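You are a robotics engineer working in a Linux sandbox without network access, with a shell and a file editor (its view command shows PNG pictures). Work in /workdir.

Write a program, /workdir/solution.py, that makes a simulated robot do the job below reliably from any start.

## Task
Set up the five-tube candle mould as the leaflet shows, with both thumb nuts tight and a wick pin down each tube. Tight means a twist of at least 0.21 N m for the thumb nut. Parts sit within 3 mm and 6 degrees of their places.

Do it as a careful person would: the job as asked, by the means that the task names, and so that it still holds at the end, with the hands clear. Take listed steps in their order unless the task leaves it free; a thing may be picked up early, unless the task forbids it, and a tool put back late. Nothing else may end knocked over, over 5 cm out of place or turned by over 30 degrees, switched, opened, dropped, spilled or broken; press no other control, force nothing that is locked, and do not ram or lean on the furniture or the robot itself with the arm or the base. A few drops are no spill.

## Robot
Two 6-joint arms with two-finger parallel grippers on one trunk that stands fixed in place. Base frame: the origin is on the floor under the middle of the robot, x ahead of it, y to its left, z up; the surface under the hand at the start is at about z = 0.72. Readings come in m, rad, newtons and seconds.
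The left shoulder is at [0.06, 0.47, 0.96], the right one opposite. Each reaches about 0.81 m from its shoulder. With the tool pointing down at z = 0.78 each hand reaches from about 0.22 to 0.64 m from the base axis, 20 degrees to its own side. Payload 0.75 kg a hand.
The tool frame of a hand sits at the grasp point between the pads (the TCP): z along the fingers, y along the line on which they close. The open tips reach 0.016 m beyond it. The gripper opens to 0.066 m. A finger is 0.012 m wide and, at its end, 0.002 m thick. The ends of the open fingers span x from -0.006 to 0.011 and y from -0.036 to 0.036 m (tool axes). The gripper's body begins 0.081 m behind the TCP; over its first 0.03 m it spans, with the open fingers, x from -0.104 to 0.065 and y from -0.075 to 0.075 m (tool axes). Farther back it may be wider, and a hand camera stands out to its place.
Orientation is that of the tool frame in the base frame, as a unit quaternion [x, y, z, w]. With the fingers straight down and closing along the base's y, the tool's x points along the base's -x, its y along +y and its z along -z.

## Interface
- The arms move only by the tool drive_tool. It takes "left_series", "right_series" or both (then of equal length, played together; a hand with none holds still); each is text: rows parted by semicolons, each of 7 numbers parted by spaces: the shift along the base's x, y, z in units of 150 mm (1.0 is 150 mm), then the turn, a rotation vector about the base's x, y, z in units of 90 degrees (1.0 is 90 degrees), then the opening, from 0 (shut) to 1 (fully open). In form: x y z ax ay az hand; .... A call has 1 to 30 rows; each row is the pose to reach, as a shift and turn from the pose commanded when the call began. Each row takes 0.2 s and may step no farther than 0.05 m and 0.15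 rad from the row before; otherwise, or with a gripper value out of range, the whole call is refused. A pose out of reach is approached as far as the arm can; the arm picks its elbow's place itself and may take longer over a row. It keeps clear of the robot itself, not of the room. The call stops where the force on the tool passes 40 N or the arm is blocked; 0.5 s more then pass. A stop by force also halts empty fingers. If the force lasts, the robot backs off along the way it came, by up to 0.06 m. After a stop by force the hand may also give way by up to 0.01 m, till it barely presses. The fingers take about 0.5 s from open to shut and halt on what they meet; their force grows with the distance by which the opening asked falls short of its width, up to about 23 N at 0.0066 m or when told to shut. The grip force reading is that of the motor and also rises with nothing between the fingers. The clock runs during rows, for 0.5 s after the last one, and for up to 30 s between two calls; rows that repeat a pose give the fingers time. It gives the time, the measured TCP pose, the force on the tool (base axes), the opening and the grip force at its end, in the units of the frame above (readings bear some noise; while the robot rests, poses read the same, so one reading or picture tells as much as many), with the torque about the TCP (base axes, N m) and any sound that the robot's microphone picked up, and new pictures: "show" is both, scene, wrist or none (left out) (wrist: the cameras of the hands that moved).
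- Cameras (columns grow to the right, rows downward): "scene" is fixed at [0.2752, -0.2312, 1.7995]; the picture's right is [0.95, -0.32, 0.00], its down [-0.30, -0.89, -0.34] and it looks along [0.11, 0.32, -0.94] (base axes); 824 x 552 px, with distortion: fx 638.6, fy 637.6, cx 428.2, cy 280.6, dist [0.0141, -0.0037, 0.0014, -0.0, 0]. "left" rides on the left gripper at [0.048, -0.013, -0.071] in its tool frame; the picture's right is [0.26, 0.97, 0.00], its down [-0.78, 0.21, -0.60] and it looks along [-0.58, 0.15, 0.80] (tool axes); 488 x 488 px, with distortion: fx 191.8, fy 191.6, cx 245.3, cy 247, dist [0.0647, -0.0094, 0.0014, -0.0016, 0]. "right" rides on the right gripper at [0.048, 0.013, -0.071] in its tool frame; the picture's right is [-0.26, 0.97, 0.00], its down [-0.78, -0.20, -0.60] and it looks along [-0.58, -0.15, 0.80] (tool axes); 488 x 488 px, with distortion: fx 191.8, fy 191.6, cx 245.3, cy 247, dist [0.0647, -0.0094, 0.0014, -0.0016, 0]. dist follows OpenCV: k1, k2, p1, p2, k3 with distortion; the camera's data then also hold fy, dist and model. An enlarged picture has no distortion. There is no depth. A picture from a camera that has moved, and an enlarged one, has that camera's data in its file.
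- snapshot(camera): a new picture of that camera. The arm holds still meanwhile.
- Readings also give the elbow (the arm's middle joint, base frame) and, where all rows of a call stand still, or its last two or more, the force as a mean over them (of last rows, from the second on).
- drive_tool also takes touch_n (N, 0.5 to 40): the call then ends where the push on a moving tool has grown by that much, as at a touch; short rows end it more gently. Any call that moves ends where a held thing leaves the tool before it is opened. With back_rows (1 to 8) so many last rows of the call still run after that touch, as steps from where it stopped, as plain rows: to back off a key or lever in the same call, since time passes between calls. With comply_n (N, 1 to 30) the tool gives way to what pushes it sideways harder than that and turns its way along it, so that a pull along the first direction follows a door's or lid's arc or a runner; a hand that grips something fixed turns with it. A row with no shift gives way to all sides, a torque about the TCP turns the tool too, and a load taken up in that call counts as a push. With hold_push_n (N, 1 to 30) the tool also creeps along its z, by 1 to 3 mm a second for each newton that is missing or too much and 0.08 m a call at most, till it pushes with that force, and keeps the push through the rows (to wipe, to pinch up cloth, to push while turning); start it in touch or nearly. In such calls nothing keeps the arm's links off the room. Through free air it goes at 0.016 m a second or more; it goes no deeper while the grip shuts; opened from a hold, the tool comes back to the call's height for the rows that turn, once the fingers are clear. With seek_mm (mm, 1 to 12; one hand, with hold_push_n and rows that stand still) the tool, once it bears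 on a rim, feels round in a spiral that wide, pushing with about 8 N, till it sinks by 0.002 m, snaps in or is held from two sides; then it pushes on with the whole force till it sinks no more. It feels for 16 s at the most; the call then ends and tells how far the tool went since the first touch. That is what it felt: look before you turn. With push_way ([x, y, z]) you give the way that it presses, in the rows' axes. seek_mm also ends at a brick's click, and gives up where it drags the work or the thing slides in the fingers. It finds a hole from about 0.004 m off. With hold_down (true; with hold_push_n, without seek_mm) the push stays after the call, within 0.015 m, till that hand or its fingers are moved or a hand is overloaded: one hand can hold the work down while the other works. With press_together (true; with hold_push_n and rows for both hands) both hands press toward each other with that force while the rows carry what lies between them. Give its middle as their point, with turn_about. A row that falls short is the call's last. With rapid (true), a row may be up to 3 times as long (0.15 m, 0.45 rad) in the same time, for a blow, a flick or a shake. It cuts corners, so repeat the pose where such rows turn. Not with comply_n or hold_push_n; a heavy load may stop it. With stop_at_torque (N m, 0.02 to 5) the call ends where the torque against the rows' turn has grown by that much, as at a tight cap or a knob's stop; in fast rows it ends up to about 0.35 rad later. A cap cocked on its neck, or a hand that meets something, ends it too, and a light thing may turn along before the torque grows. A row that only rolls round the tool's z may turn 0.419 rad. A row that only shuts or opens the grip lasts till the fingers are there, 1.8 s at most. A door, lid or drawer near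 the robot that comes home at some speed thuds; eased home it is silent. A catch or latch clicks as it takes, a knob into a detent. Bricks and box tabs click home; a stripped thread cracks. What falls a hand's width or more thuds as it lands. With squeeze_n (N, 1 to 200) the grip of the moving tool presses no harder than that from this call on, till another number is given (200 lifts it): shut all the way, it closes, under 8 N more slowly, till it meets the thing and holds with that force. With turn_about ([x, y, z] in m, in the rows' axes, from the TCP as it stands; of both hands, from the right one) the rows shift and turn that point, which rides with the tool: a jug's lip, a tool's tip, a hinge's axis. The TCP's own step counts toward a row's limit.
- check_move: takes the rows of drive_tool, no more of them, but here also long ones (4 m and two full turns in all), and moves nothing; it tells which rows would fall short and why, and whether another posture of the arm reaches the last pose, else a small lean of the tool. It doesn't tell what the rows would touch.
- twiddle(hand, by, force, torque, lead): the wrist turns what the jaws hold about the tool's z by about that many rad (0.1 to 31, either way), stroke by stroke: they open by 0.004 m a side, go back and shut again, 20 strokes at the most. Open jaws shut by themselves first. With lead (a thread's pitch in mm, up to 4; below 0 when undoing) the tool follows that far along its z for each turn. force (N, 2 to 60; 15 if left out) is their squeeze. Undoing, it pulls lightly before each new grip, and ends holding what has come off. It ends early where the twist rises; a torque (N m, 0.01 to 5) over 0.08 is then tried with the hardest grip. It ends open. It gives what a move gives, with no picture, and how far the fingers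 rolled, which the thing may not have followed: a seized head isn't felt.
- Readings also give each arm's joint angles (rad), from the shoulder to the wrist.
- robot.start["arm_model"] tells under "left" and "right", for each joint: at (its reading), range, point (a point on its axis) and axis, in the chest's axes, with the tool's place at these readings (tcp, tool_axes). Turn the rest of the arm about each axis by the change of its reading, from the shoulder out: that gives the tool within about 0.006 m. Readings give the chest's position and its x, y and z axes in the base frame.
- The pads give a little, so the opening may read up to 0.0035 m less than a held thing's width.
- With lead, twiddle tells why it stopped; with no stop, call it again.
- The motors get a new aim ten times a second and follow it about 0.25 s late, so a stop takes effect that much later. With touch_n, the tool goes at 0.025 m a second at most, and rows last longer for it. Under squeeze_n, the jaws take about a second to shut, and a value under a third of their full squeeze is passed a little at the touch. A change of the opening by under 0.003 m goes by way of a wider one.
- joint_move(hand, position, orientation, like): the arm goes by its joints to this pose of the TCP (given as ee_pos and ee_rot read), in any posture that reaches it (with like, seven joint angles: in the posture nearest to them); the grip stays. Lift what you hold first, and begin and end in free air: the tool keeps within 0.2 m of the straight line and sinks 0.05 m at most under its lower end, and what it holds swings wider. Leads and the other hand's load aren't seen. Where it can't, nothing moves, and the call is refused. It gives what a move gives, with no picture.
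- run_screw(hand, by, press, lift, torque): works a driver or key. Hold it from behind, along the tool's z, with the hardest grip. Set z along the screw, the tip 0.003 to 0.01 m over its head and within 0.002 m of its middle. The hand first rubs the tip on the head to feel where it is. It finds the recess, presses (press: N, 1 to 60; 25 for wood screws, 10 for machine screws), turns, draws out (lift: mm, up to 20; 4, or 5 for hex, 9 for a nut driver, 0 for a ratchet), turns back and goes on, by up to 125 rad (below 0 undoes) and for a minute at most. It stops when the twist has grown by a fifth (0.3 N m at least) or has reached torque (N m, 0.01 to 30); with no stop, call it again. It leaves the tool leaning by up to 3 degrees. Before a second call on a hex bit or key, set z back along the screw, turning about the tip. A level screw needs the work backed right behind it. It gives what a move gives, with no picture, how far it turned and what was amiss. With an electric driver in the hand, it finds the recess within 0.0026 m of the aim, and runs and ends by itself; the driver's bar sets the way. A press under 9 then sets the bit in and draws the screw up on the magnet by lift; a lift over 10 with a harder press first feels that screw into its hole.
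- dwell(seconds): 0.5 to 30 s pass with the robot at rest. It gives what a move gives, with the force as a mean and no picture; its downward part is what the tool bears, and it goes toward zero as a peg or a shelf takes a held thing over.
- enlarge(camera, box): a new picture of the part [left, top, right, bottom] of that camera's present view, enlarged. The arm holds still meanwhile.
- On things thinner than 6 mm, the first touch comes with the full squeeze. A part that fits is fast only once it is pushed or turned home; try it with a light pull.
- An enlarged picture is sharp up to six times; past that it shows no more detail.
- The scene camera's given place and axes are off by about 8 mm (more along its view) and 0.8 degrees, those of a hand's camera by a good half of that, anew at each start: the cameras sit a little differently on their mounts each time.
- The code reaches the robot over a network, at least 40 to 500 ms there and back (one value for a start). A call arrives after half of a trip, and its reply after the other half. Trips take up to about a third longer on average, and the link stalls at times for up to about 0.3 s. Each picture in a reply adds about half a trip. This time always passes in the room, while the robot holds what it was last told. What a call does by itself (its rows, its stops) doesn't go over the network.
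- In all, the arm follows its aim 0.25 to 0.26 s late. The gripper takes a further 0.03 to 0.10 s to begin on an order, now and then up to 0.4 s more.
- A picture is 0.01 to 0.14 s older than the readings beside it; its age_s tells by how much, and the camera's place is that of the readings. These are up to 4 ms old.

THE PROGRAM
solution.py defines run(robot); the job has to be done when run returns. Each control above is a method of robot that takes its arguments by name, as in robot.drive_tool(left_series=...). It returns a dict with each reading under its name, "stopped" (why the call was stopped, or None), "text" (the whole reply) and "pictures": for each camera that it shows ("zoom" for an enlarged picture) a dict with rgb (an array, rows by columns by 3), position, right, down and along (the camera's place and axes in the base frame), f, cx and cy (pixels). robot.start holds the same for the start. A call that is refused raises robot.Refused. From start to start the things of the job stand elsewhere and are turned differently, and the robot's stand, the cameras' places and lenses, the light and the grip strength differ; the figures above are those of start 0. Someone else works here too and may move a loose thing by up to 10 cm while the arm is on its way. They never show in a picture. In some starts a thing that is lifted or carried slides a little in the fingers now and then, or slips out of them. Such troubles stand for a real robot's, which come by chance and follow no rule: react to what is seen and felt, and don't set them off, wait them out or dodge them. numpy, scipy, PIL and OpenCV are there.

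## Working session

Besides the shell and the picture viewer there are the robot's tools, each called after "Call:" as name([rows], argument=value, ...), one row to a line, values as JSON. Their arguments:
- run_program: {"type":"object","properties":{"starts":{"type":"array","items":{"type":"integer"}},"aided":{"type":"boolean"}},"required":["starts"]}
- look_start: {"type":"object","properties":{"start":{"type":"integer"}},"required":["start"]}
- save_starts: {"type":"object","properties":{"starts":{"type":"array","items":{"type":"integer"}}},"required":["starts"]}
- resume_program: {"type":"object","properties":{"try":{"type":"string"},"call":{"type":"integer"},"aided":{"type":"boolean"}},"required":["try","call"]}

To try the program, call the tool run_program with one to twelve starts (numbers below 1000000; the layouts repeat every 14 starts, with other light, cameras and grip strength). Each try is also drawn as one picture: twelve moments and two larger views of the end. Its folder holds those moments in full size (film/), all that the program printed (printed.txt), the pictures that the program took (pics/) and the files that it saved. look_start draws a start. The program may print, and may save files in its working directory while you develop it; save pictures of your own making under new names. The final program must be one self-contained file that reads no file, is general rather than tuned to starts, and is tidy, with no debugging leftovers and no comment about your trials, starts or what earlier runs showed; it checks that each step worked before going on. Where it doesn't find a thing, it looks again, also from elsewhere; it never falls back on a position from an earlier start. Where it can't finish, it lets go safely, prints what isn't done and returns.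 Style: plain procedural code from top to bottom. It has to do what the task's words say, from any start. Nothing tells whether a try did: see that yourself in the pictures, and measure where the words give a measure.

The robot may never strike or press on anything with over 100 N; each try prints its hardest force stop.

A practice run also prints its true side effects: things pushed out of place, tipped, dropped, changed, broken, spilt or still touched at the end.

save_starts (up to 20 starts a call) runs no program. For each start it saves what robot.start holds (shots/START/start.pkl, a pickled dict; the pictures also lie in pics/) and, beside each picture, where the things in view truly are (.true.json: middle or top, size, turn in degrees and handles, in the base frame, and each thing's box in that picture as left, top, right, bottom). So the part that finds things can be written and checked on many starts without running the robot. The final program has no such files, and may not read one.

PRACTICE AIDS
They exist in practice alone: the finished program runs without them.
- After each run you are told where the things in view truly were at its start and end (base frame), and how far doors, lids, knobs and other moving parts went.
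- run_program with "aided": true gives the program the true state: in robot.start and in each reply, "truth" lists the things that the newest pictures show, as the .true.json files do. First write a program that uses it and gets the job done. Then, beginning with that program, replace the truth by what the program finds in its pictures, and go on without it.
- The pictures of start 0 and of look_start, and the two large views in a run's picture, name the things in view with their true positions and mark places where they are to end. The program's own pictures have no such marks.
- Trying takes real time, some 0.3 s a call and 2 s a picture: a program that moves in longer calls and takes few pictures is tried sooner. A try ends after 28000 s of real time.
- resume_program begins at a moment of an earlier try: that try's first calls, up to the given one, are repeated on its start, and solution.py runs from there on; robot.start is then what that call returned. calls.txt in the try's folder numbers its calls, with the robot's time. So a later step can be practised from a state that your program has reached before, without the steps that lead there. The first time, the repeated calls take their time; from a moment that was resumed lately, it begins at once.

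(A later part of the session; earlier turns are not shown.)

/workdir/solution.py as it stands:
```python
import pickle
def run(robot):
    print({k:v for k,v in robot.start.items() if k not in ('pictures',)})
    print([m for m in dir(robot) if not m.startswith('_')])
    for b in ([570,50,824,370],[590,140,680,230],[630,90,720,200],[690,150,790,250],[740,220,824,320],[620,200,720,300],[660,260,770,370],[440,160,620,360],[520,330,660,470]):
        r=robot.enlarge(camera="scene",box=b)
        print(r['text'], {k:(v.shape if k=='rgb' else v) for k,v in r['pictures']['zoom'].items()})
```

View /workdir/v/leaf.png

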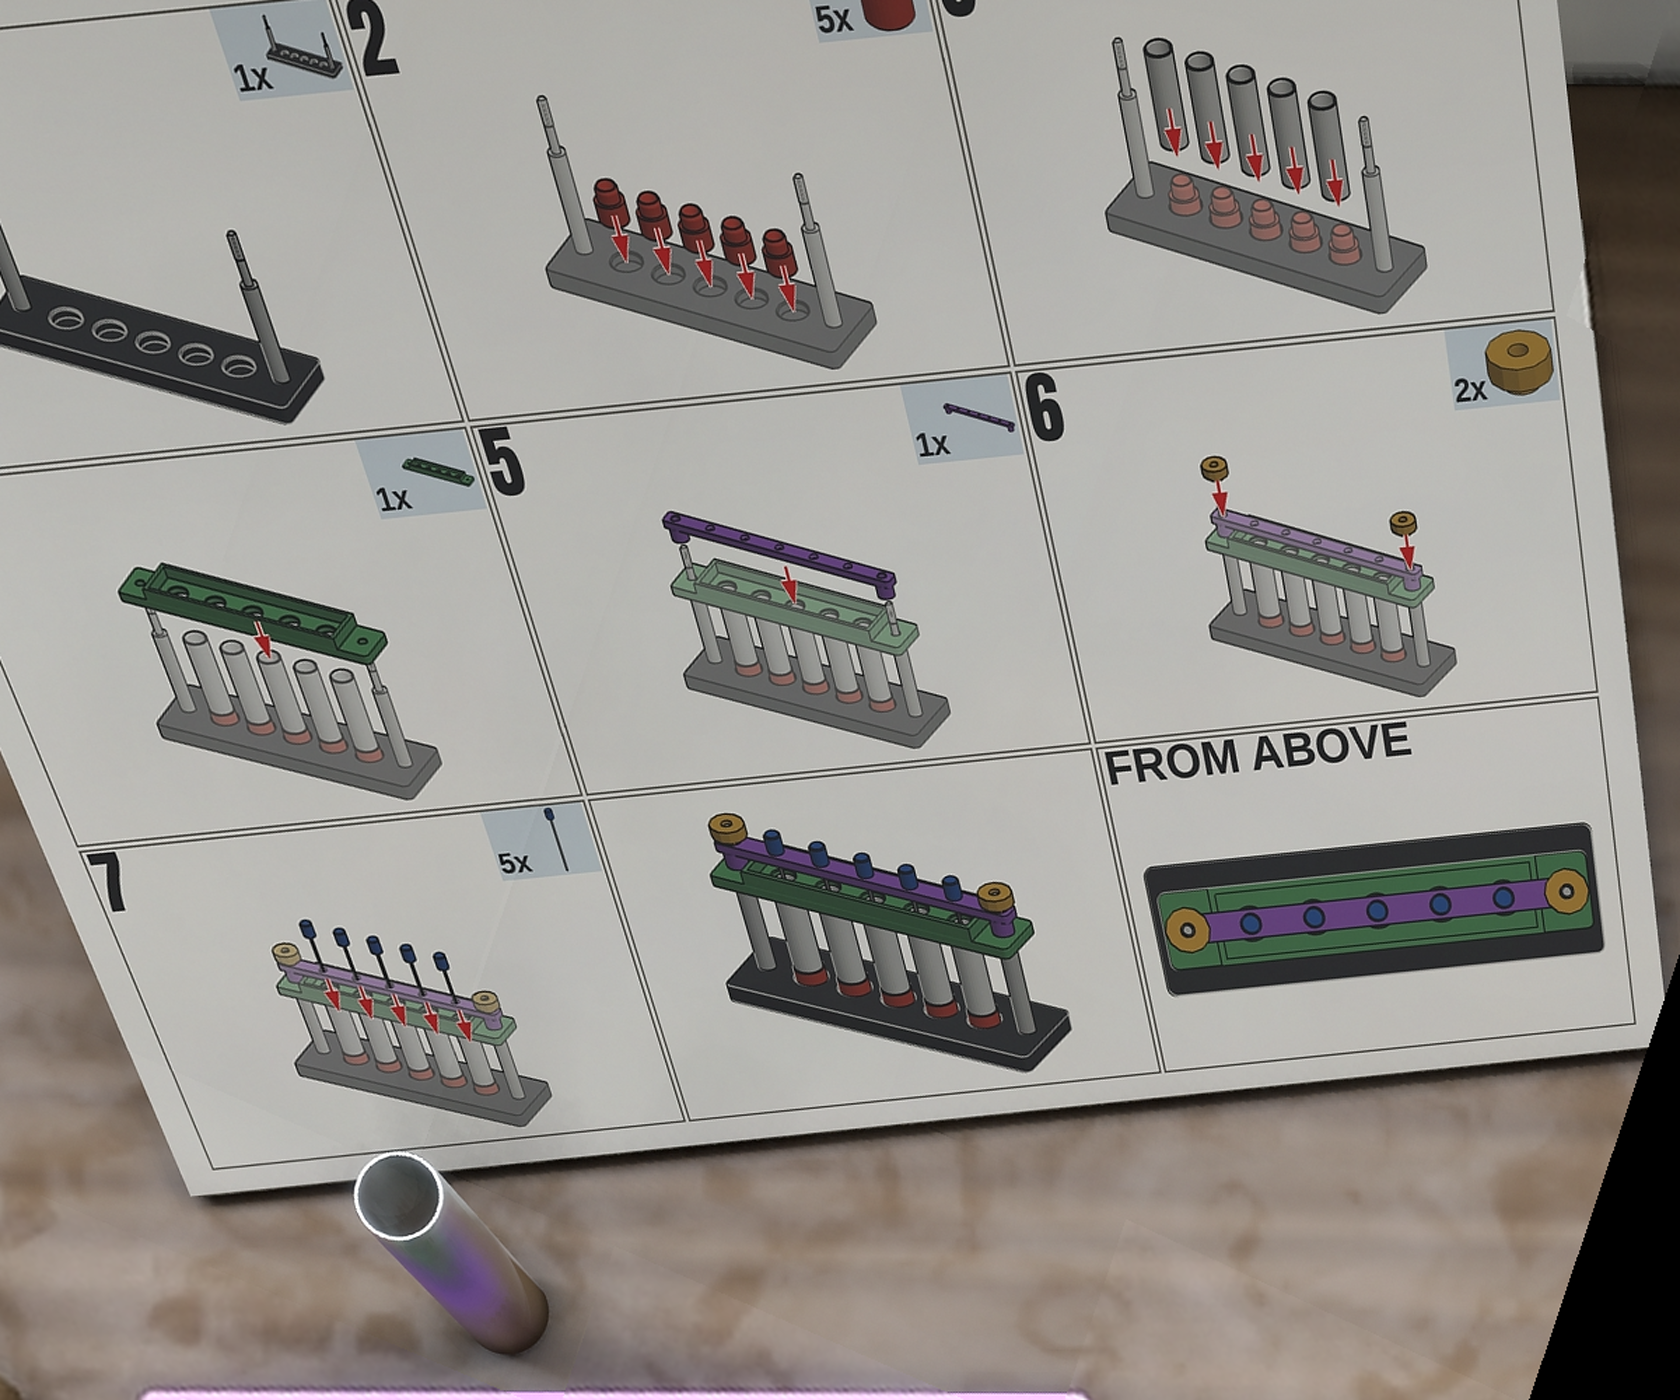

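View /workdir/runs/002_start0/pics/008_zoom.png

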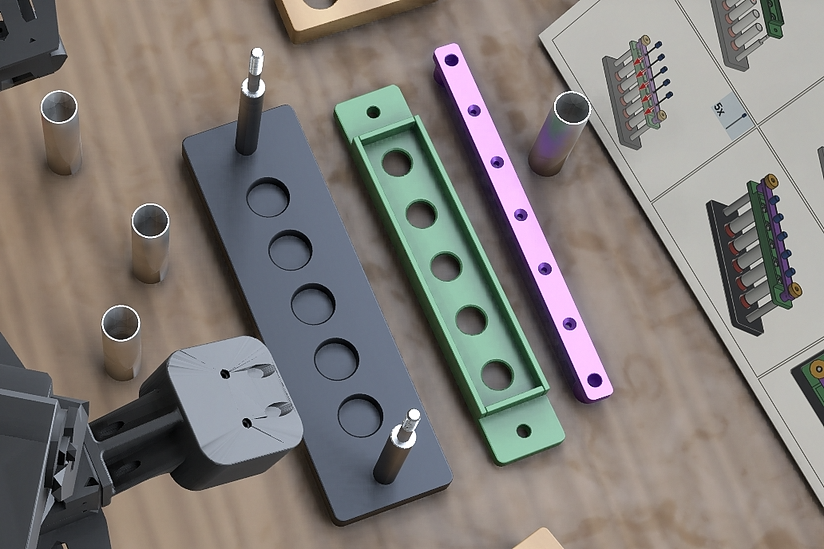

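View /workdir/runs/002_start0/film.png

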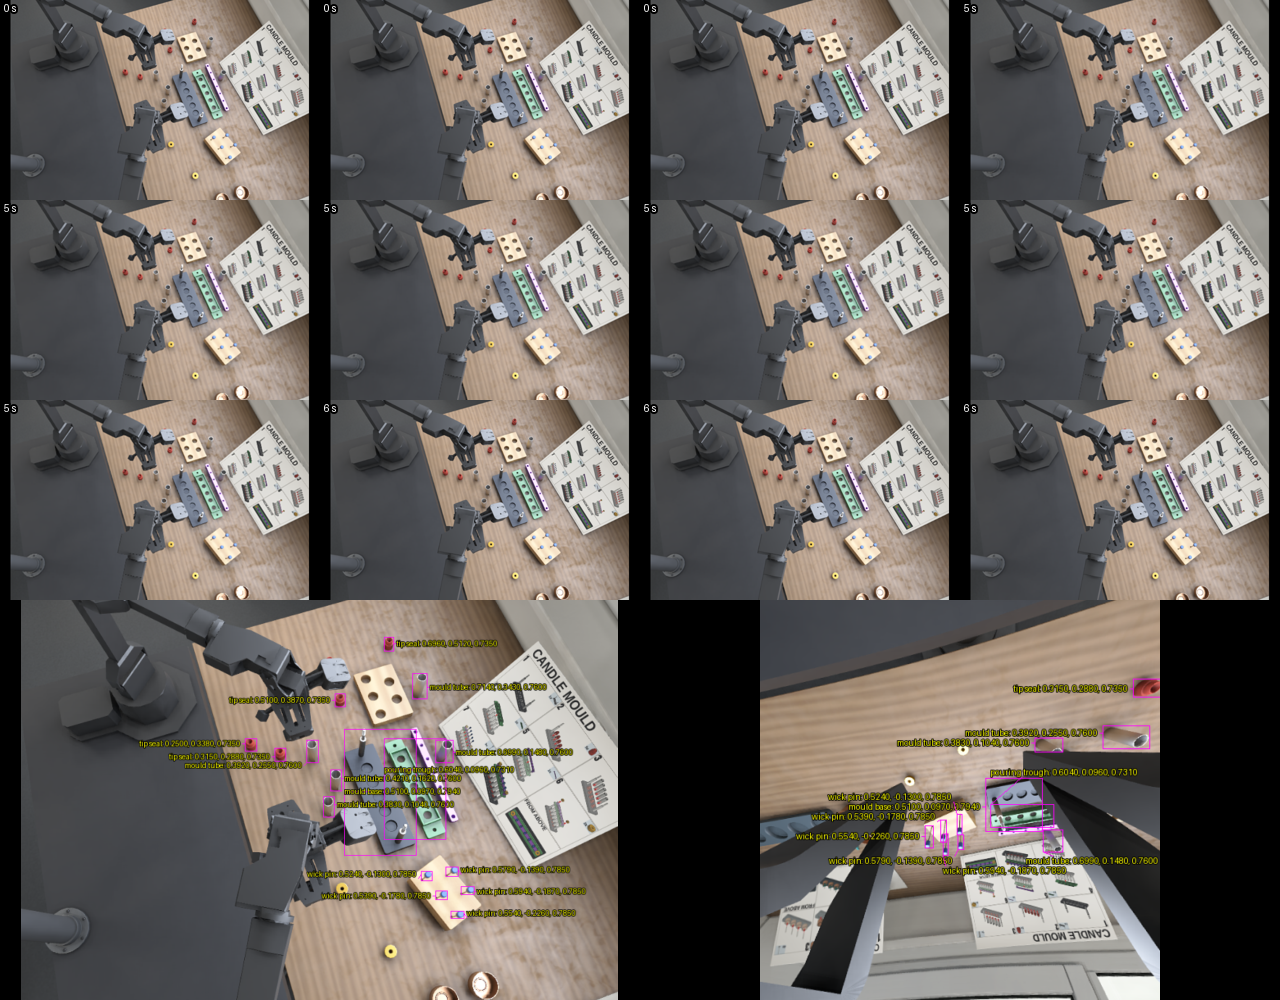

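```bash
cd /workdir; cat > tools/mont.py <<'E'
import sys,cv2,numpy as np
# mont.py out cols scale files...
out,cols,sc=sys.argv[1],int(sys.argv[2]),float(sys.argv[3])
ims=[cv2.imread(f) for f in sys.argv[4:]]
ims=[cv2.resize(i,None,fx=sc,fy=sc,interpolation=cv2.INTER_AREA if sc<1 else cv2.INTER_CUBIC) for i in ims]
h=max(i.shape[0] for i in ims); w=max(i.shape[1] for i in ims)
rows=(len(ims)+cols-1)//cols
M=np.zeros((rows*h,cols*w,3),np.uint8)
for k,(i,f) in enumerate(zip(ims,sys.argv[4:])):
    r,c=divmod(k,cols); M[r*h:r*h+i.shape[0],c*w:c*w+i.shape[1]]=i
    cv2.putText(M,f[-34:],(c*w+3,r*h+14),0,.45,(0,255,255),1)
cv2.imwrite(out,M)
E
python3 tools/mont.py v/a.jpg 2 1 shots/{1,2,3,4,5,6}/pics/000_scene.png;python3 tools/mont.py v/b.jpg 2 0.9 shots/{7,8,9,10,11,12,13}/pics/000_scene.png
python3 - <<'E'
import json,pickle
for s in range(14):
    d=pickle.load(open(f'shots/{s}/start.pkl','rb'))
    T={}
    for c in ('scene','left','right'):
        for t in json.load(open(f'shots/{s}/pics/000_{c}.true.json'))['things']:
            T[(t['name'],tuple(t['centre']))]=t
    p=d['pictures']['scene']
    print(s,'cam',p['position'],p['along'],p['f'],p['rgb'].shape,d['pictures']['left']['f'],d['pictures']['left']['rgb'].shape,'chest',d['chest position'],d['left_ee_pos'],d['right_ee_pos'],d['arm_model']['left']['point'][1])
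    by={}
    for (n,c),t in T.items(): by.setdefault(n,[]).append(t)
    for n,l in by.items(): print('   ',n,l[0]['size'],l[0]['foot_top_z'],[tuple(t['centre'][:2]) for t in l],l[0]['yaw'] if len(l)==1 else '', max(t['tilt'] for t in l))
E
```

```text
0 cam [ 0.2752 -0.2312  1.7995] [ 0.1086  0.3216 -0.9406] 638.6 (552, 824, 3) 191.8 (488, 488, 3) chest [0.0001, 0.0003, 0.9601] [0.3527, 0.2238, 1.0028] [0.279, -0.0747, 1.0643] [0.06, 0.47, 0.0]
    mould base [0.28, 0.08, 0.148] [0.72, 0.868] [(0.51, 0.097)] -89.0 0
    tip seal [0.026, 0.026, 0.03] [0.72, 0.75] [(0.51, 0.387), (0.25, 0.338), (0.696, 0.512), (0.315, 0.288)]  0
    mould tube [0.024, 0.024, 0.08] [0.72, 0.8] [(0.714, 0.343), (0.699, 0.148), (0.383, 0.104), (0.421, 0.162), (0.392, 0.255)]  0
    wick pin [0.013, 0.013, 0.123] [0.724, 0.847] [(0.524, -0.13), (0.539, -0.178), (0.554, -0.226), (0.579, -0.139), (0.594, -0.187)]  1
    pouring trough [0.27, 0.048, 0.022] [0.72, 0.742] [(0.604, 0.096)] -88.0 0
1 cam [0.2269 0.4711 1.7324] [ 0.1608 -0.375  -0.913 ] 540.5 (552, 824, 3) 191.8 (488, 488, 3) chest [-0.0, 0.0001, 0.9598] [0.3194, 0.2695, 1.052] [0.3481, -0.0485, 1.0158] [0.06, 0.47, 0.0]
    mould base [0.28, 0.08, 0.148] [0.72, 0.868] [(0.341, 0.014)] -98.0 0
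    tip seal [0.026, 0.026, 0.03] [0.72, 0.75] [(0.43, 0.258), (0.464, 0.339), (0.666, 0.383), (0.246, 0.15), (0.459, 0.198)]  0
    mould tube [0.024, 0.024, 0.08] [0.72, 0.8] [(0.392, 0.485), (0.467, 0.075), (0.285, 0.289), (0.498, 0.475), (0.366, 0.375)]  0
    wick pin [0.013, 0.013, 0.123] [0.724, 0.847] [(0.442, -0.114), (0.452, -0.163), (0.461, -0.213), (0.496, -0.13), (0.505, -0.179)]  1
2 cam [ 0.1815 -0.2248  1.9068] [ 0.2003  0.3776 -0.9041] 727.5 (552, 824, 3) 191.8 (488, 488, 3) chest [0.0, -0.0, 0.96] [0.3241, 0.3456, 1.0165] [0.4024, -0.5826, 0.9436] [0.06, 0.47, 0.0]
    mould base [0.28, 0.08, 0.148] [0.72, 0.868] [(0.278, 0.247)] -65.0 0
    tip seal [0.026, 0.026, 0.03] [0.72, 0.75] [(0.295, 0.446), (0.457, 0.431), (0.367, 0.006), (0.626, 0.15), (0.488, 0.525)]  0
    mould tube [0.024, 0.024, 0.08] [0.72, 0.8] [(0.239, 0.441), (0.421, 0.177), (0.721, 0.376), (0.425, 0.367), (0.41, 0.308)]  0
    wick pin [0.013, 0.013, 0.123] [0.724, 0.847] [(0.548, -0.108), (0.537, -0.157), (0.526, -0.206), (0.591, -0.144), (0.58, -0.192)]  1
3 cam [0.1403 0.236  1.7981] [ 0.2975 -0.2024 -0.933 ] 601.1 (552, 824, 3) 191.8 (488, 488, 3) chest [0.0001, 0.0001, 0.96] [0.3148, 0.1615, 1.031] [0.3705, -0.1923, 1.0267] [0.06, 0.47, 0.0]
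    mould base [0.28, 0.08, 0.148] [0.72, 0.868] [(0.438, -0.042)] -92.0 0
    tip seal [0.026, 0.026, 0.03] [0.72, 0.75] [(0.472, 0.287), (0.24, 0.032), (0.258, 0.117), (0.652, 0.36), (0.395, 0.331)]  0
    mould tube [0.024, 0.024, 0.08] [0.72, 0.8] [(0.297, 0.032), (0.448, 0.212), (0.685, 0.277), (0.538, 0.217), (0.465, 0.359)]  0
    wick pin [0.013, 0.013, 0.123] [0.724, 0.847] [(0.496, -0.253), (0.522, -0.296), (0.548, -0.339), (0.552, -0.249), (0.578, -0.292)]  1
4 cam [ 0.2168 -0.1819  1.7168] [ 0.1868  0.2398 -0.9527] 643.7 (552, 824, 3) 191.8 (488, 488, 3) chest [0.0001, 0.0001, 0.9598] [0.3821, 0.285, 1.0724] [0.3506, -0.0061, 0.9529] [0.06, 0.47, 0.0]
    mould base [0.28, 0.08, 0.148] [0.72, 0.868] [(0.342, 0.101)] 120.0 0
    tip seal [0.026, 0.026, 0.03] [0.72, 0.75] [(0.679, 0.368), (0.429, 0.451), (0.362, 0.356), (0.285, 0.385), (0.414, 0.393)]  0
    mould tube [0.024, 0.024, 0.08] [0.72, 0.8] [(0.375, 0.284), (0.482, 0.241), (0.534, 0.426), (0.447, 0.321), (0.473, 0.39)]  0
    wick pin [0.013, 0.013, 0.123] [0.724, 0.847] [(0.468, -0.195), (0.481, -0.243), (0.495, -0.291), (0.523, -0.206), (0.536, -0.254)]  1
5 cam [0.1399 0.5034 2.0856] [ 0.1823 -0.3135 -0.9319] 719.7 (552, 824, 3) 191.8 (488, 488, 3) chest [0.0001, -0.0002, 0.9601] [0.3396, 0.0957, 0.9757] [0.3656, -0.2016, 1.046] [0.06, 0.47, 0.0]
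    mould base [0.28, 0.08, 0.148] [0.72, 0.868] [(0.335, -0.095)] -69.0 0
    tip seal [0.026, 0.026, 0.03] [0.72, 0.75] [(0.43, 0.35), (0.409, 0.114), (0.614, 0.48), (0.477, 0.082), (0.461, 0.468)]  0
    mould tube [0.024, 0.024, 0.08] [0.72, 0.8] [(0.494, 0.143), (0.453, 0.207), (0.474, 0.027), (0.398, 0.521), (0.523, 0.293)]  0
    wick pin [0.013, 0.013, 0.123] [0.724, 0.847] [(0.512, -0.127), (0.512, -0.177), (0.512, -0.227), (0.562, -0.152), (0.562, -0.202)]  1
6 cam [0.2559 0.1146 1.7716] [ 0.1959 -0.0287 -0.9802] 627.9 (552, 824, 3) 191.8 (488, 488, 3) chest [0.0, 0.0002, 0.96] [0.3572, 0.2169, 1.0039] [0.2748, -0.0892, 1.0729] [0.06, 0.47, 0.0]
    mould base [0.28, 0.08, 0.148] [0.72, 0.868] [(0.454, 0.072)] -93.0 0
    tip seal [0.026, 0.026, 0.03] [0.72, 0.75] [(0.328, 0.092), (0.462, 0.322), (0.297, 0.186), (0.343, 0.34), (0.396, 0.268)]  0
    mould tube [0.024, 0.024, 0.08] [0.72, 0.8] [(0.432, 0.475), (0.46, 0.387), (0.369, -0.029), (0.655, 0.282), (0.322, 0.237)]  0
    wick pin [0.013, 0.013, 0.123] [0.724, 0.847] [(0.577, -0.145), (0.56, -0.192), (0.543, -0.239), (0.616, -0.186), (0.599, -0.233)]  1
7 cam [ 0.2642 -0.1772  1.835 ] [ 0.1273  0.2548 -0.9586] 538.8 (552, 824, 3) 191.8 (488, 488, 3) chest [-0.0001, 0.0, 0.9601] [0.3057, 0.1787, 1.0801] [0.3398, -0.0907, 0.9845] [0.06, 0.47, 0.0]
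    mould base [0.28, 0.08, 0.148] [0.72, 0.868] [(0.333, -0.079)] -60.0 0
    tip seal [0.026, 0.026, 0.03] [0.72, 0.75] [(0.307, 0.254), (0.265, 0.337), (0.341, 0.109), (0.467, 0.294), (0.238, 0.142)]  0
    mould tube [0.024, 0.024, 0.08] [0.72, 0.8] [(0.606, 0.334), (0.423, 0.114), (0.554, 0.386), (0.454, 0.188), (0.391, 0.23)]  0
    wick pin [0.013, 0.013, 0.123] [0.724, 0.847] [(0.499, -0.218), (0.493, -0.268), (0.487, -0.318), (0.546, -0.25), (0.539, -0.299)]  1
8 cam [0.2158 0.1391 1.764 ] [ 0.2412 -0.1094 -0.9643] 498.1 (552, 824, 3) 191.8 (488, 488, 3) chest [0.0, -0.0001, 0.9599] [0.3246, 0.1419, 1.0202] [0.367, -0.199, 1.0348] [0.06, 0.47, 0.0]
    mould base [0.28, 0.08, 0.148] [0.72, 0.868] [(0.451, 0.001)] -87.0 0
    tip seal [0.026, 0.026, 0.03] [0.72, 0.75] [(0.584, 0.373), (0.406, 0.3), (0.32, 0.238), (0.254, 0.042), (0.442, 0.401)]  0
    mould tube [0.024, 0.024, 0.08] [0.72, 0.8] [(0.282, 0.3), (0.737, 0.284), (0.364, -0.039), (0.45, 0.205), (0.505, 0.196)]  0
    wick pin [0.013, 0.013, 0.123] [0.724, 0.847] [(0.586, -0.22), (0.578, -0.27), (0.571, -0.319), (0.632, -0.253), (0.624, -0.302)]  1
9 cam [ 0.2381 -0.0219  1.8649] [ 0.1623 -0.0161 -0.9866] 685.2 (552, 824, 3) 191.8 (488, 488, 3) chest [0.0001, 0.0001, 0.9601] [0.392, 0.1427, 0.9546] [0.3152, -0.1591, 1.0797] [0.06, 0.47, 0.0]
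    mould base [0.28, 0.08, 0.148] [0.72, 0.868] [(0.356, -0.069)] -89.0 0
    tip seal [0.026, 0.026, 0.03] [0.72, 0.75] [(0.665, 0.209), (0.465, 0.282), (0.338, 0.143), (0.399, 0.164), (0.47, 0.164)]  0
    mould tube [0.024, 0.024, 0.08] [0.72, 0.8] [(0.407, 0.305), (0.464, 0.079), (0.455, -0.038), (0.565, 0.302), (0.529, 0.251)]  0
    wick pin [0.013, 0.013, 0.123] [0.724, 0.847] [(0.415, -0.309), (0.41, -0.359), (0.404, -0.409), (0.462, -0.339), (0.457, -0.389)]  1
10 cam [ 0.2388 -0.0354  1.7588] [ 0.2706  0.2078 -0.94  ] 572.9 (552, 824, 3) 191.8 (488, 488, 3) chest [0.0001, 0.0001, 0.9599] [0.3382, 0.2462, 1.0755] [0.3408, -0.0896, 0.9762] [0.06, 0.47, 0.0]
    mould base [0.28, 0.08, 0.148] [0.72, 0.868] [(0.387, 0.059)] -104.0 0
    tip seal [0.026, 0.026, 0.03] [0.72, 0.75] [(0.248, 0.239), (0.395, 0.283), (0.455, 0.247), (0.401, 0.409), (0.739, 0.265)]  0
    wick pin [0.013, 0.013, 0.123] [0.724, 0.847] [(0.516, -0.123), (0.512, -0.172), (0.507, -0.222), (0.564, -0.152), (0.559, -0.202)]  1
    mould tube [0.024, 0.024, 0.08] [0.72, 0.8] [(0.603, 0.484), (0.74, 0.332), (0.542, 0.348), (0.332, 0.351)]  0
    pouring trough [0.27, 0.048, 0.022] [0.72, 0.742] [(0.508, 0.05)] -88.0 0
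11 cam [-0.0422  0.1767  2.0669] [ 0.3334 -0.0927 -0.9382] 756.3 (552, 824, 3) 191.8 (488, 488, 3) chest [-0.0, 0.0, 0.9598] [0.3739, 0.187, 1.0063] [0.2802, -0.0696, 1.0666] [0.06, 0.47, 0.0]
    mould base [0.28, 0.08, 0.148] [0.72, 0.868] [(0.438, -0.04)] -90.0 0
    mould tube [0.024, 0.024, 0.08] [0.72, 0.8] [(0.463, 0.189), (0.311, 0.206), (0.36, 0.287), (0.448, 0.273), (0.549, 0.02)]  0
    wick pin [0.013, 0.013, 0.123] [0.724, 0.847] [(0.439, -0.287), (0.446, -0.337), (0.454, -0.386), (0.492, -0.305), (0.499, -0.354)]  1
    tip seal [0.026, 0.026, 0.03] [0.72, 0.75] [(0.62, 0.352), (0.373, 0.179), (0.629, 0.05), (0.68, 0.243)]  0
    pouring trough [0.27, 0.048, 0.022] [0.72, 0.742] [(0.292, -0.017)] -85.0 0
12 cam [0.1484 0.3357 1.764 ] [ 0.2945 -0.2983 -0.9079] 581.1 (552, 824, 3) 191.8 (488, 488, 3) chest [0.0001, 0.0001, 0.96] [0.3573, 0.217, 1.0535] [0.3199, -0.1507, 1.0565] [0.06, 0.47, 0.0]
    mould base [0.28, 0.08, 0.148] [0.72, 0.868] [(0.46, 0.059)] -91.0 0
    tip seal [0.026, 0.026, 0.03] [0.72, 0.75] [(0.439, 0.496), (0.338, 0.138), (0.345, 0.213), (0.544, 0.5), (0.439, 0.416)]  0
    mould tube [0.024, 0.024, 0.08] [0.72, 0.8] [(0.27, 0.109), (0.441, 0.344), (0.296, -0.011), (0.357, 0.374), (0.289, 0.057)]  0
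    wick pin [0.013, 0.013, 0.123] [0.724, 0.847] [(0.517, -0.19), (0.538, -0.235), (0.558, -0.281), (0.573, -0.192), (0.593, -0.238)]  1
13 cam [0.0955 0.1636 2.1132] [ 0.2306 -0.0116 -0.973 ] 756.3 (552, 824, 3) 191.8 (488, 488, 3) chest [-0.0002, 0.0001, 0.9598] [0.356, 0.2628, 1.0692] [0.3513, -0.0021, 0.9839] [0.06, 0.47, 0.0]
    mould base [0.28, 0.08, 0.148] [0.72, 0.868] [(0.44, 0.106)] -97.0 0
    tip seal [0.026, 0.026, 0.03] [0.72, 0.75] [(0.661, 0.43), (0.352, 0.26), (0.291, 0.072), (0.239, 0.31), (0.455, 0.523)]  0
    mould tube [0.024, 0.024, 0.08] [0.72, 0.8] [(0.268, 0.359), (0.297, 0.265), (0.482, 0.413), (0.434, 0.353), (0.74, 0.46)]  0
    wick pin [0.013, 0.013, 0.123] [0.724, 0.847] [(0.531, -0.133), (0.547, -0.181), (0.562, -0.229), (0.587, -0.142), (0.602, -0.19)]  1
```

View /workdir/v/a.jpg

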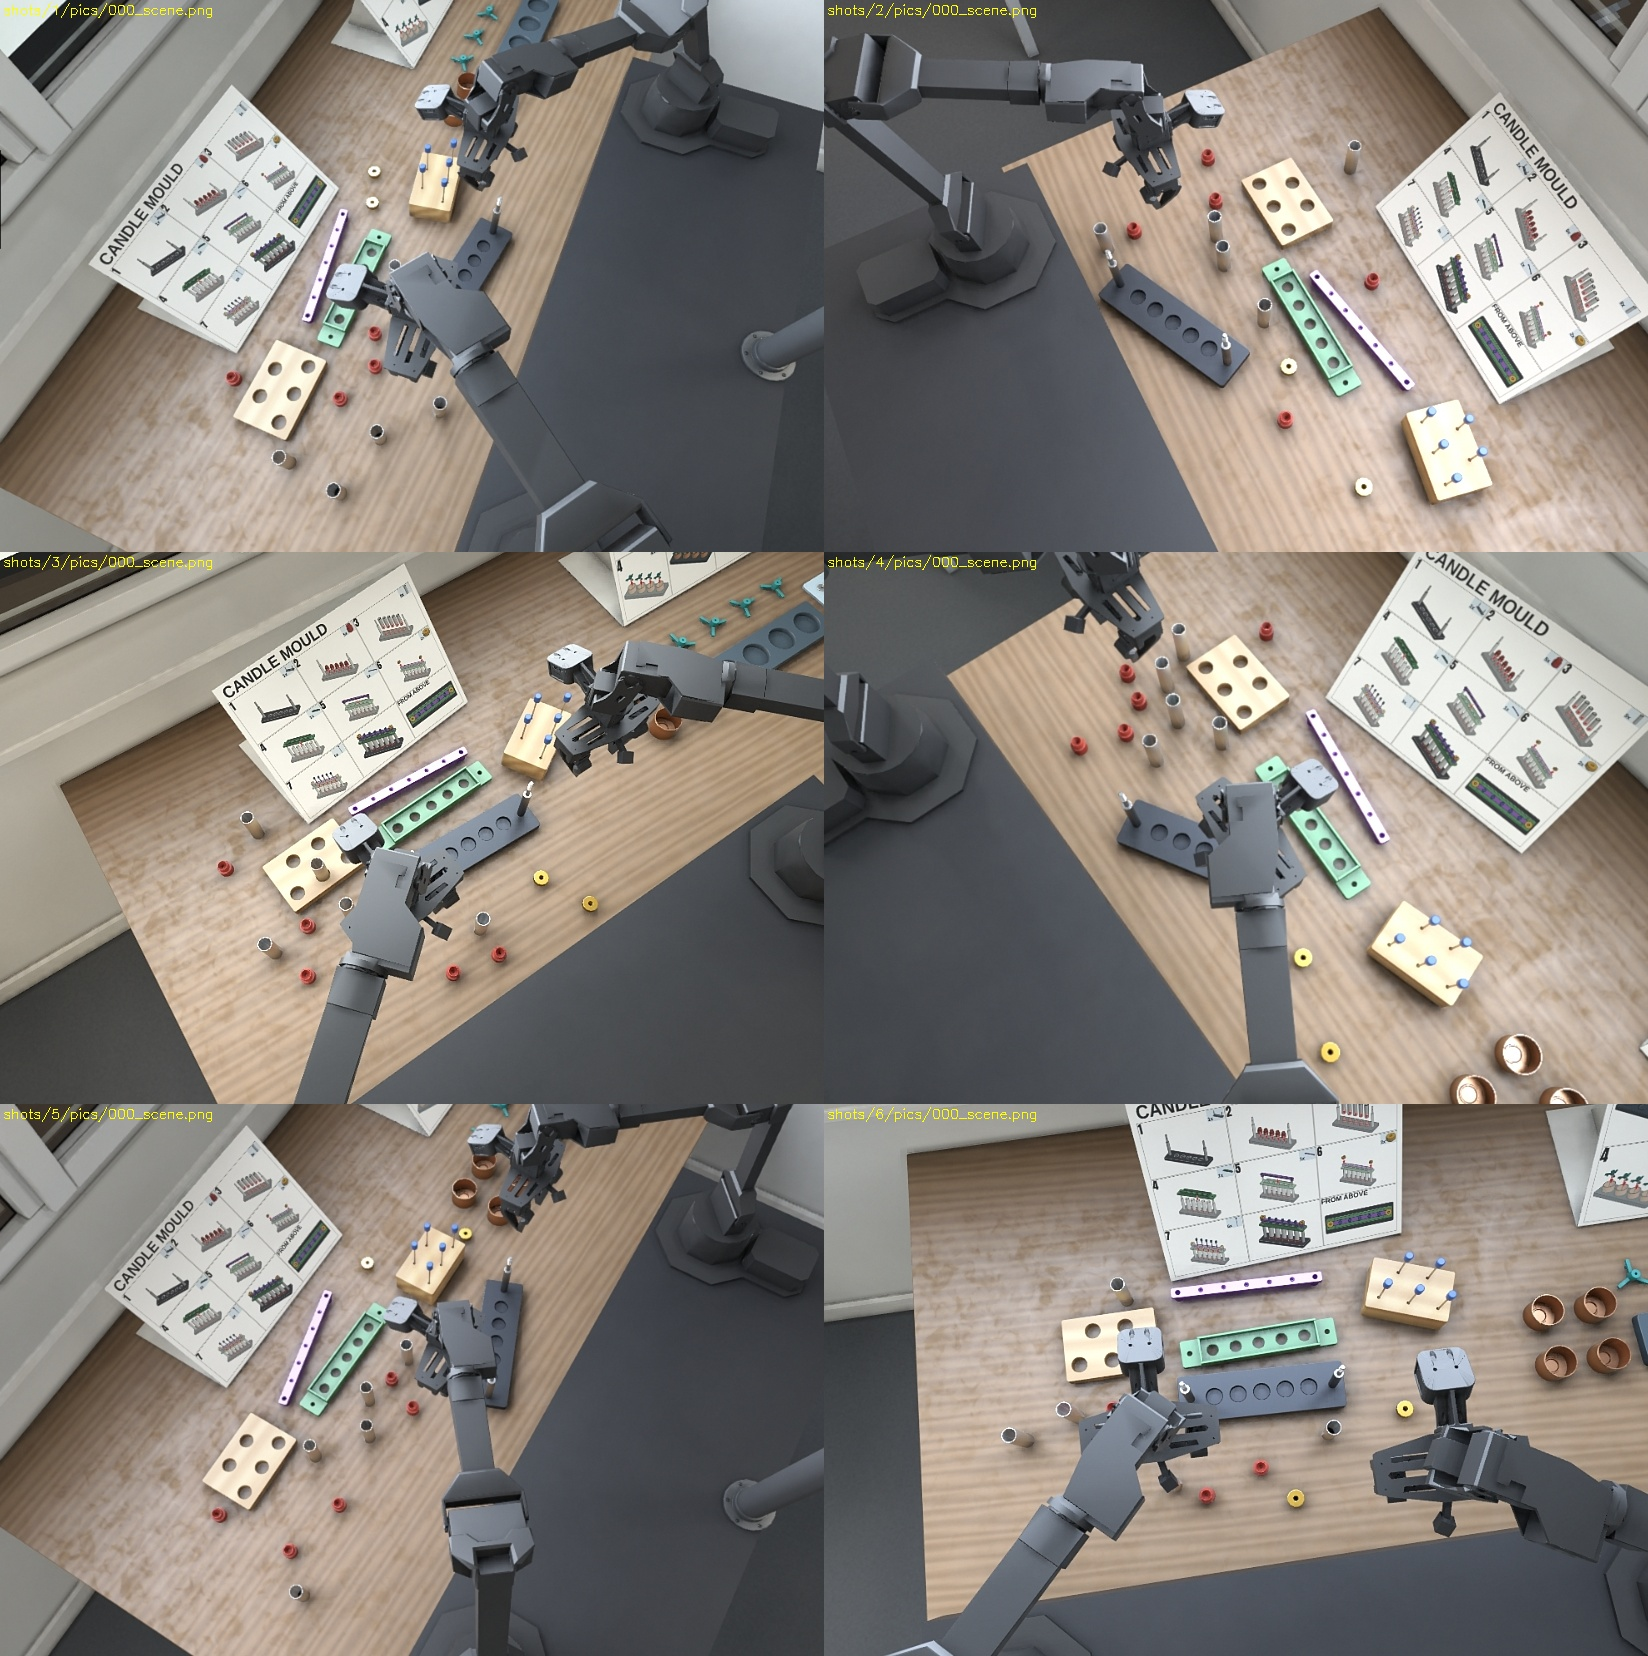

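View /workdir/v/b.jpg

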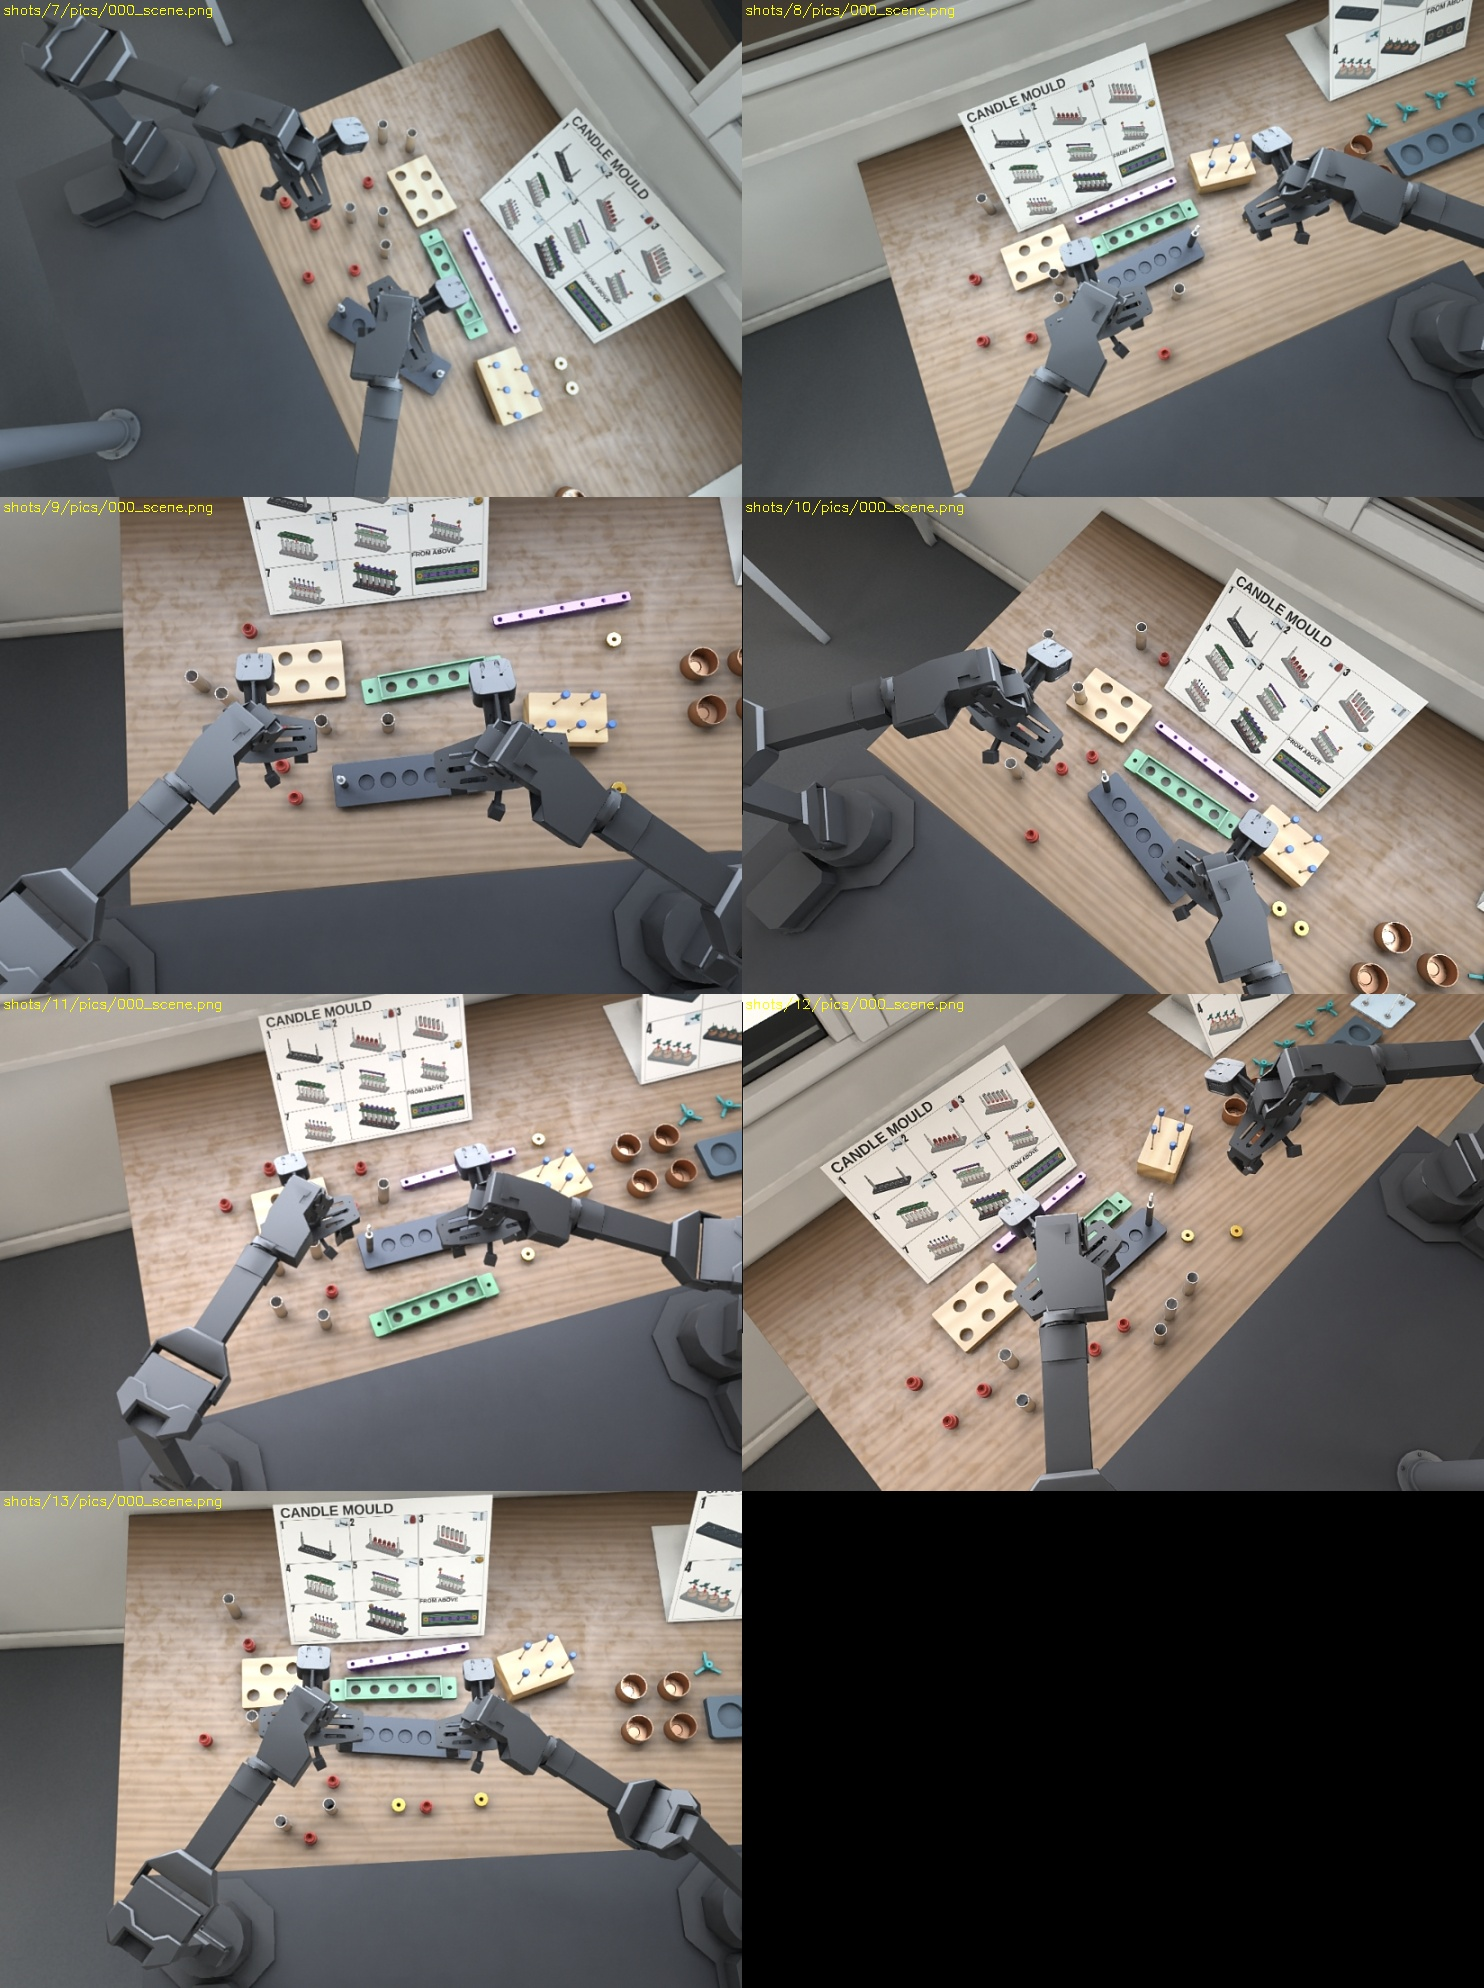

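```bash
cd /workdir; mkdir -p exp; cat > exp/base0.py <<'E'
import numpy as np, cv2, pickle, time
from scipy.spatial.transform import Rotation as Rot
np.set_printoptions(precision=4,suppress=True,linewidth=200)
S={}
LOG=[]
def rv(v): return Rot.from_rotvec(v).as_matrix()
def lg(R): return Rot.from_matrix(R).as_rotvec()
def call(name,tag=None,**k):
    t=time.time()
    r=getattr(S['robot'],name)(**k)
    if 'left_ee_pos' in r or 'right_ee_pos' in r: S['last']={**S['last'],**r}
    LOG.append(dict(name=name,tag=tag,args=k,reply=r,cmd={h:(S['cmd'][h][0].copy(),S['cmd'][h][1].copy()) for h in S['cmd']},last={a:b for a,b in S['last'].items() if a!='pictures'},dt=time.time()-t))
    return r
def pose(h):
    return np.array(S['last'][h+'_ee_pos']),Rot.from_quat(S['last'][h+'_ee_rot']).as_matrix()
def init(robot):
    S['robot']=robot; S['last']=robot.start
    S['cmd']={h:pose(h) for h in ('left','right')}; S['grip']={h:min(1,robot.start[h+'_finger_gap']/.066) for h in ('left','right')}
def toolR(yaw,tilt=0):
    return rv([0,0,np.radians(yaw)])@rv([0,-np.radians(tilt),0])@np.diag([-1.,1,-1])
def rows(h,poses):
    p0,R0=S['cmd'][h]
    return ';'.join(' '.join('%.5f'%x for x in [*((p-p0)/.15),*(lg(R@R0.T)/(np.pi/2)),g]) for p,R,g in poses)
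def play(h,poses,tag=None,**k):
    for i in range(0,len(poses),30):
        ps=poses[i:i+30]; s=rows(h,ps)
        S['cmd'][h]=(ps[-1][0],ps[-1][1]); S['grip'][h]=ps[-1][2]
        r=call('drive_tool',tag,**{h+'_series':s},**k)
        if r['stopped']: print('STOP',r['stopped']); break
    return r
def line(h,p,R=None,g=None,step=.03,ast=.12,start=None):
    p0,R0=start or S['cmd'][h]; p=np.array(p,float)
    R=R0 if R is None else R; g=S['grip'][h] if g is None else g
    w=lg(R@R0.T); n=int(max(1,np.ceil(np.linalg.norm(p-p0)/step),np.ceil(np.linalg.norm(w)/ast)))
    return [(p0+(p-p0)*i/n,rv(w*i/n)@R0,g) for i in range(1,n+1)]
def move(h,p,R=None,g=None,step=.03,ast=.12,tag=None,**k):
    return play(h,line(h,p,R,g,step,ast),tag,**k)
def err(h):
    p,R=pose(h); pc,Rc=S['cmd'][h]
    return np.r_[(p-pc)*1000,np.degrees(lg(R@Rc.T))].round(2)
def proj(c,P):
    d=np.array(P)-c['position']; z=d@c['along']; x=d@c['right']/z; y=d@c['down']/z
    if 'dist' in c:
        k1,k2,p1,p2,k3=c['dist']; r=x*x+y*y; s=1+k1*r+k2*r*r
        x,y=x*s+2*p1*x*y+p2*(r+2*x*x),y*s+p1*(r+2*y*y)+2*p2*x*y
    return np.stack([x*c['f']+c['cx'],y*c.get('fy',c['f'])+c['cy']],-1)
def zoom_scene(P,z=6,tag=None):
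    c=S['robot'].start['pictures']['scene']; u,v=proj(c,P); w,h=412/z,276/z
    u=np.clip(u,w,824-w); v=np.clip(v,h,552-h)
    return call('enlarge',tag,camera='scene',box=[int(u-w),int(v-h),int(u+w),int(v+h)])
def park():
    move('left',[.2,.25,1.02],toolR(-45)); move('left',[.06,.2,1.0],toolR(-90))
    move('right',[.2,-.25,1.02],toolR(45)); move('right',[.06,-.2,1.0],toolR(90))
def run(robot):
    init(robot)
    try: main(robot)
    finally: pickle.dump(dict(start=robot.start,log=LOG),open('log.pkl','wb'))
E
cat > exp/e1.py <<'E'
def main(robot):
    t0=time.time()
    park(); print(S['last']['text']); print(err('left'),err('right'))
    r=call('snapshot','scene',camera='scene')
    T={}
    for t in r['truth']: T.setdefault(t['name'],[]).append(t)
    b=np.array(T['mould base'][0]['centre'])
    for P in ([.51,.2,.79],[.51,.097,.73],[.51,0,.79],[.63,.19,.73],[.63,.1,.73],[.63,0,.73],[.56,-.18,.8],[.39,.2,.76],[.28,.31,.73],[.6,.35,.73],[.38,-.08,.73]):
        r=zoom_scene(P,6,'z'); print([t['name'] for t in r['truth']])
    h='left'
    for p,yaw,tilt in (([.3,.25,1.0],-45,0),([.42,.1,.95],0,0),([.47,.1,.92],0,20),([.5,.12,.9],-45,20),([.5,.12,.9],-90,20),([.52,.1,.9],0,40),([.58,.12,.9],0,40),([.45,.1,.92],45,10),([.45,.2,.92],-45,0),([.45,.2,.92],-135,0)):
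        move(h,p,toolR(yaw,tilt)); e=err(h)
        call('dwell',seconds=1.0)
        r=call('snapshot','w',camera='left')
        print(p,yaw,tilt,e,err(h),S['last'][h+'_contact_force'],S['last'][h+'_joint angles'])
        zoom_scene(pose(h)[0]-pose(h)[1][:,2]*.06,2.5,'hand')
    call('enlarge','wz',camera='left',box=[144,100,344,300])
    move(h,[.4,.2,.95],toolR(-20,20),g=0.0)
    call('dwell',seconds=1.0)
    r=call('snapshot','w',camera='left')
    r=call('enlarge','wz',camera='left',box=[144,100,344,300]); print(r['text'],r['pictures']['zoom']['rgb'].shape)
    for ax in range(3):
        for d in [1]*6+[-1]*8+[1]*2:
            p=S['cmd'][h][0].copy(); p[ax]+=d*.001
            move(h,p); print(ax,d,(pose(h)[0]*1000).round(1),err(h),S['last'][h+'_contact_force'])
    print(call('check_move',left_series='2.5 0 -1 0 0 0 1')['text'])
    print([(l['name'],round(l['dt'],2)) for l in LOG[:40]],time.time()-t0)
E
cat exp/base0.py exp/e1.py > solution.py
```

```text
(no output)
```

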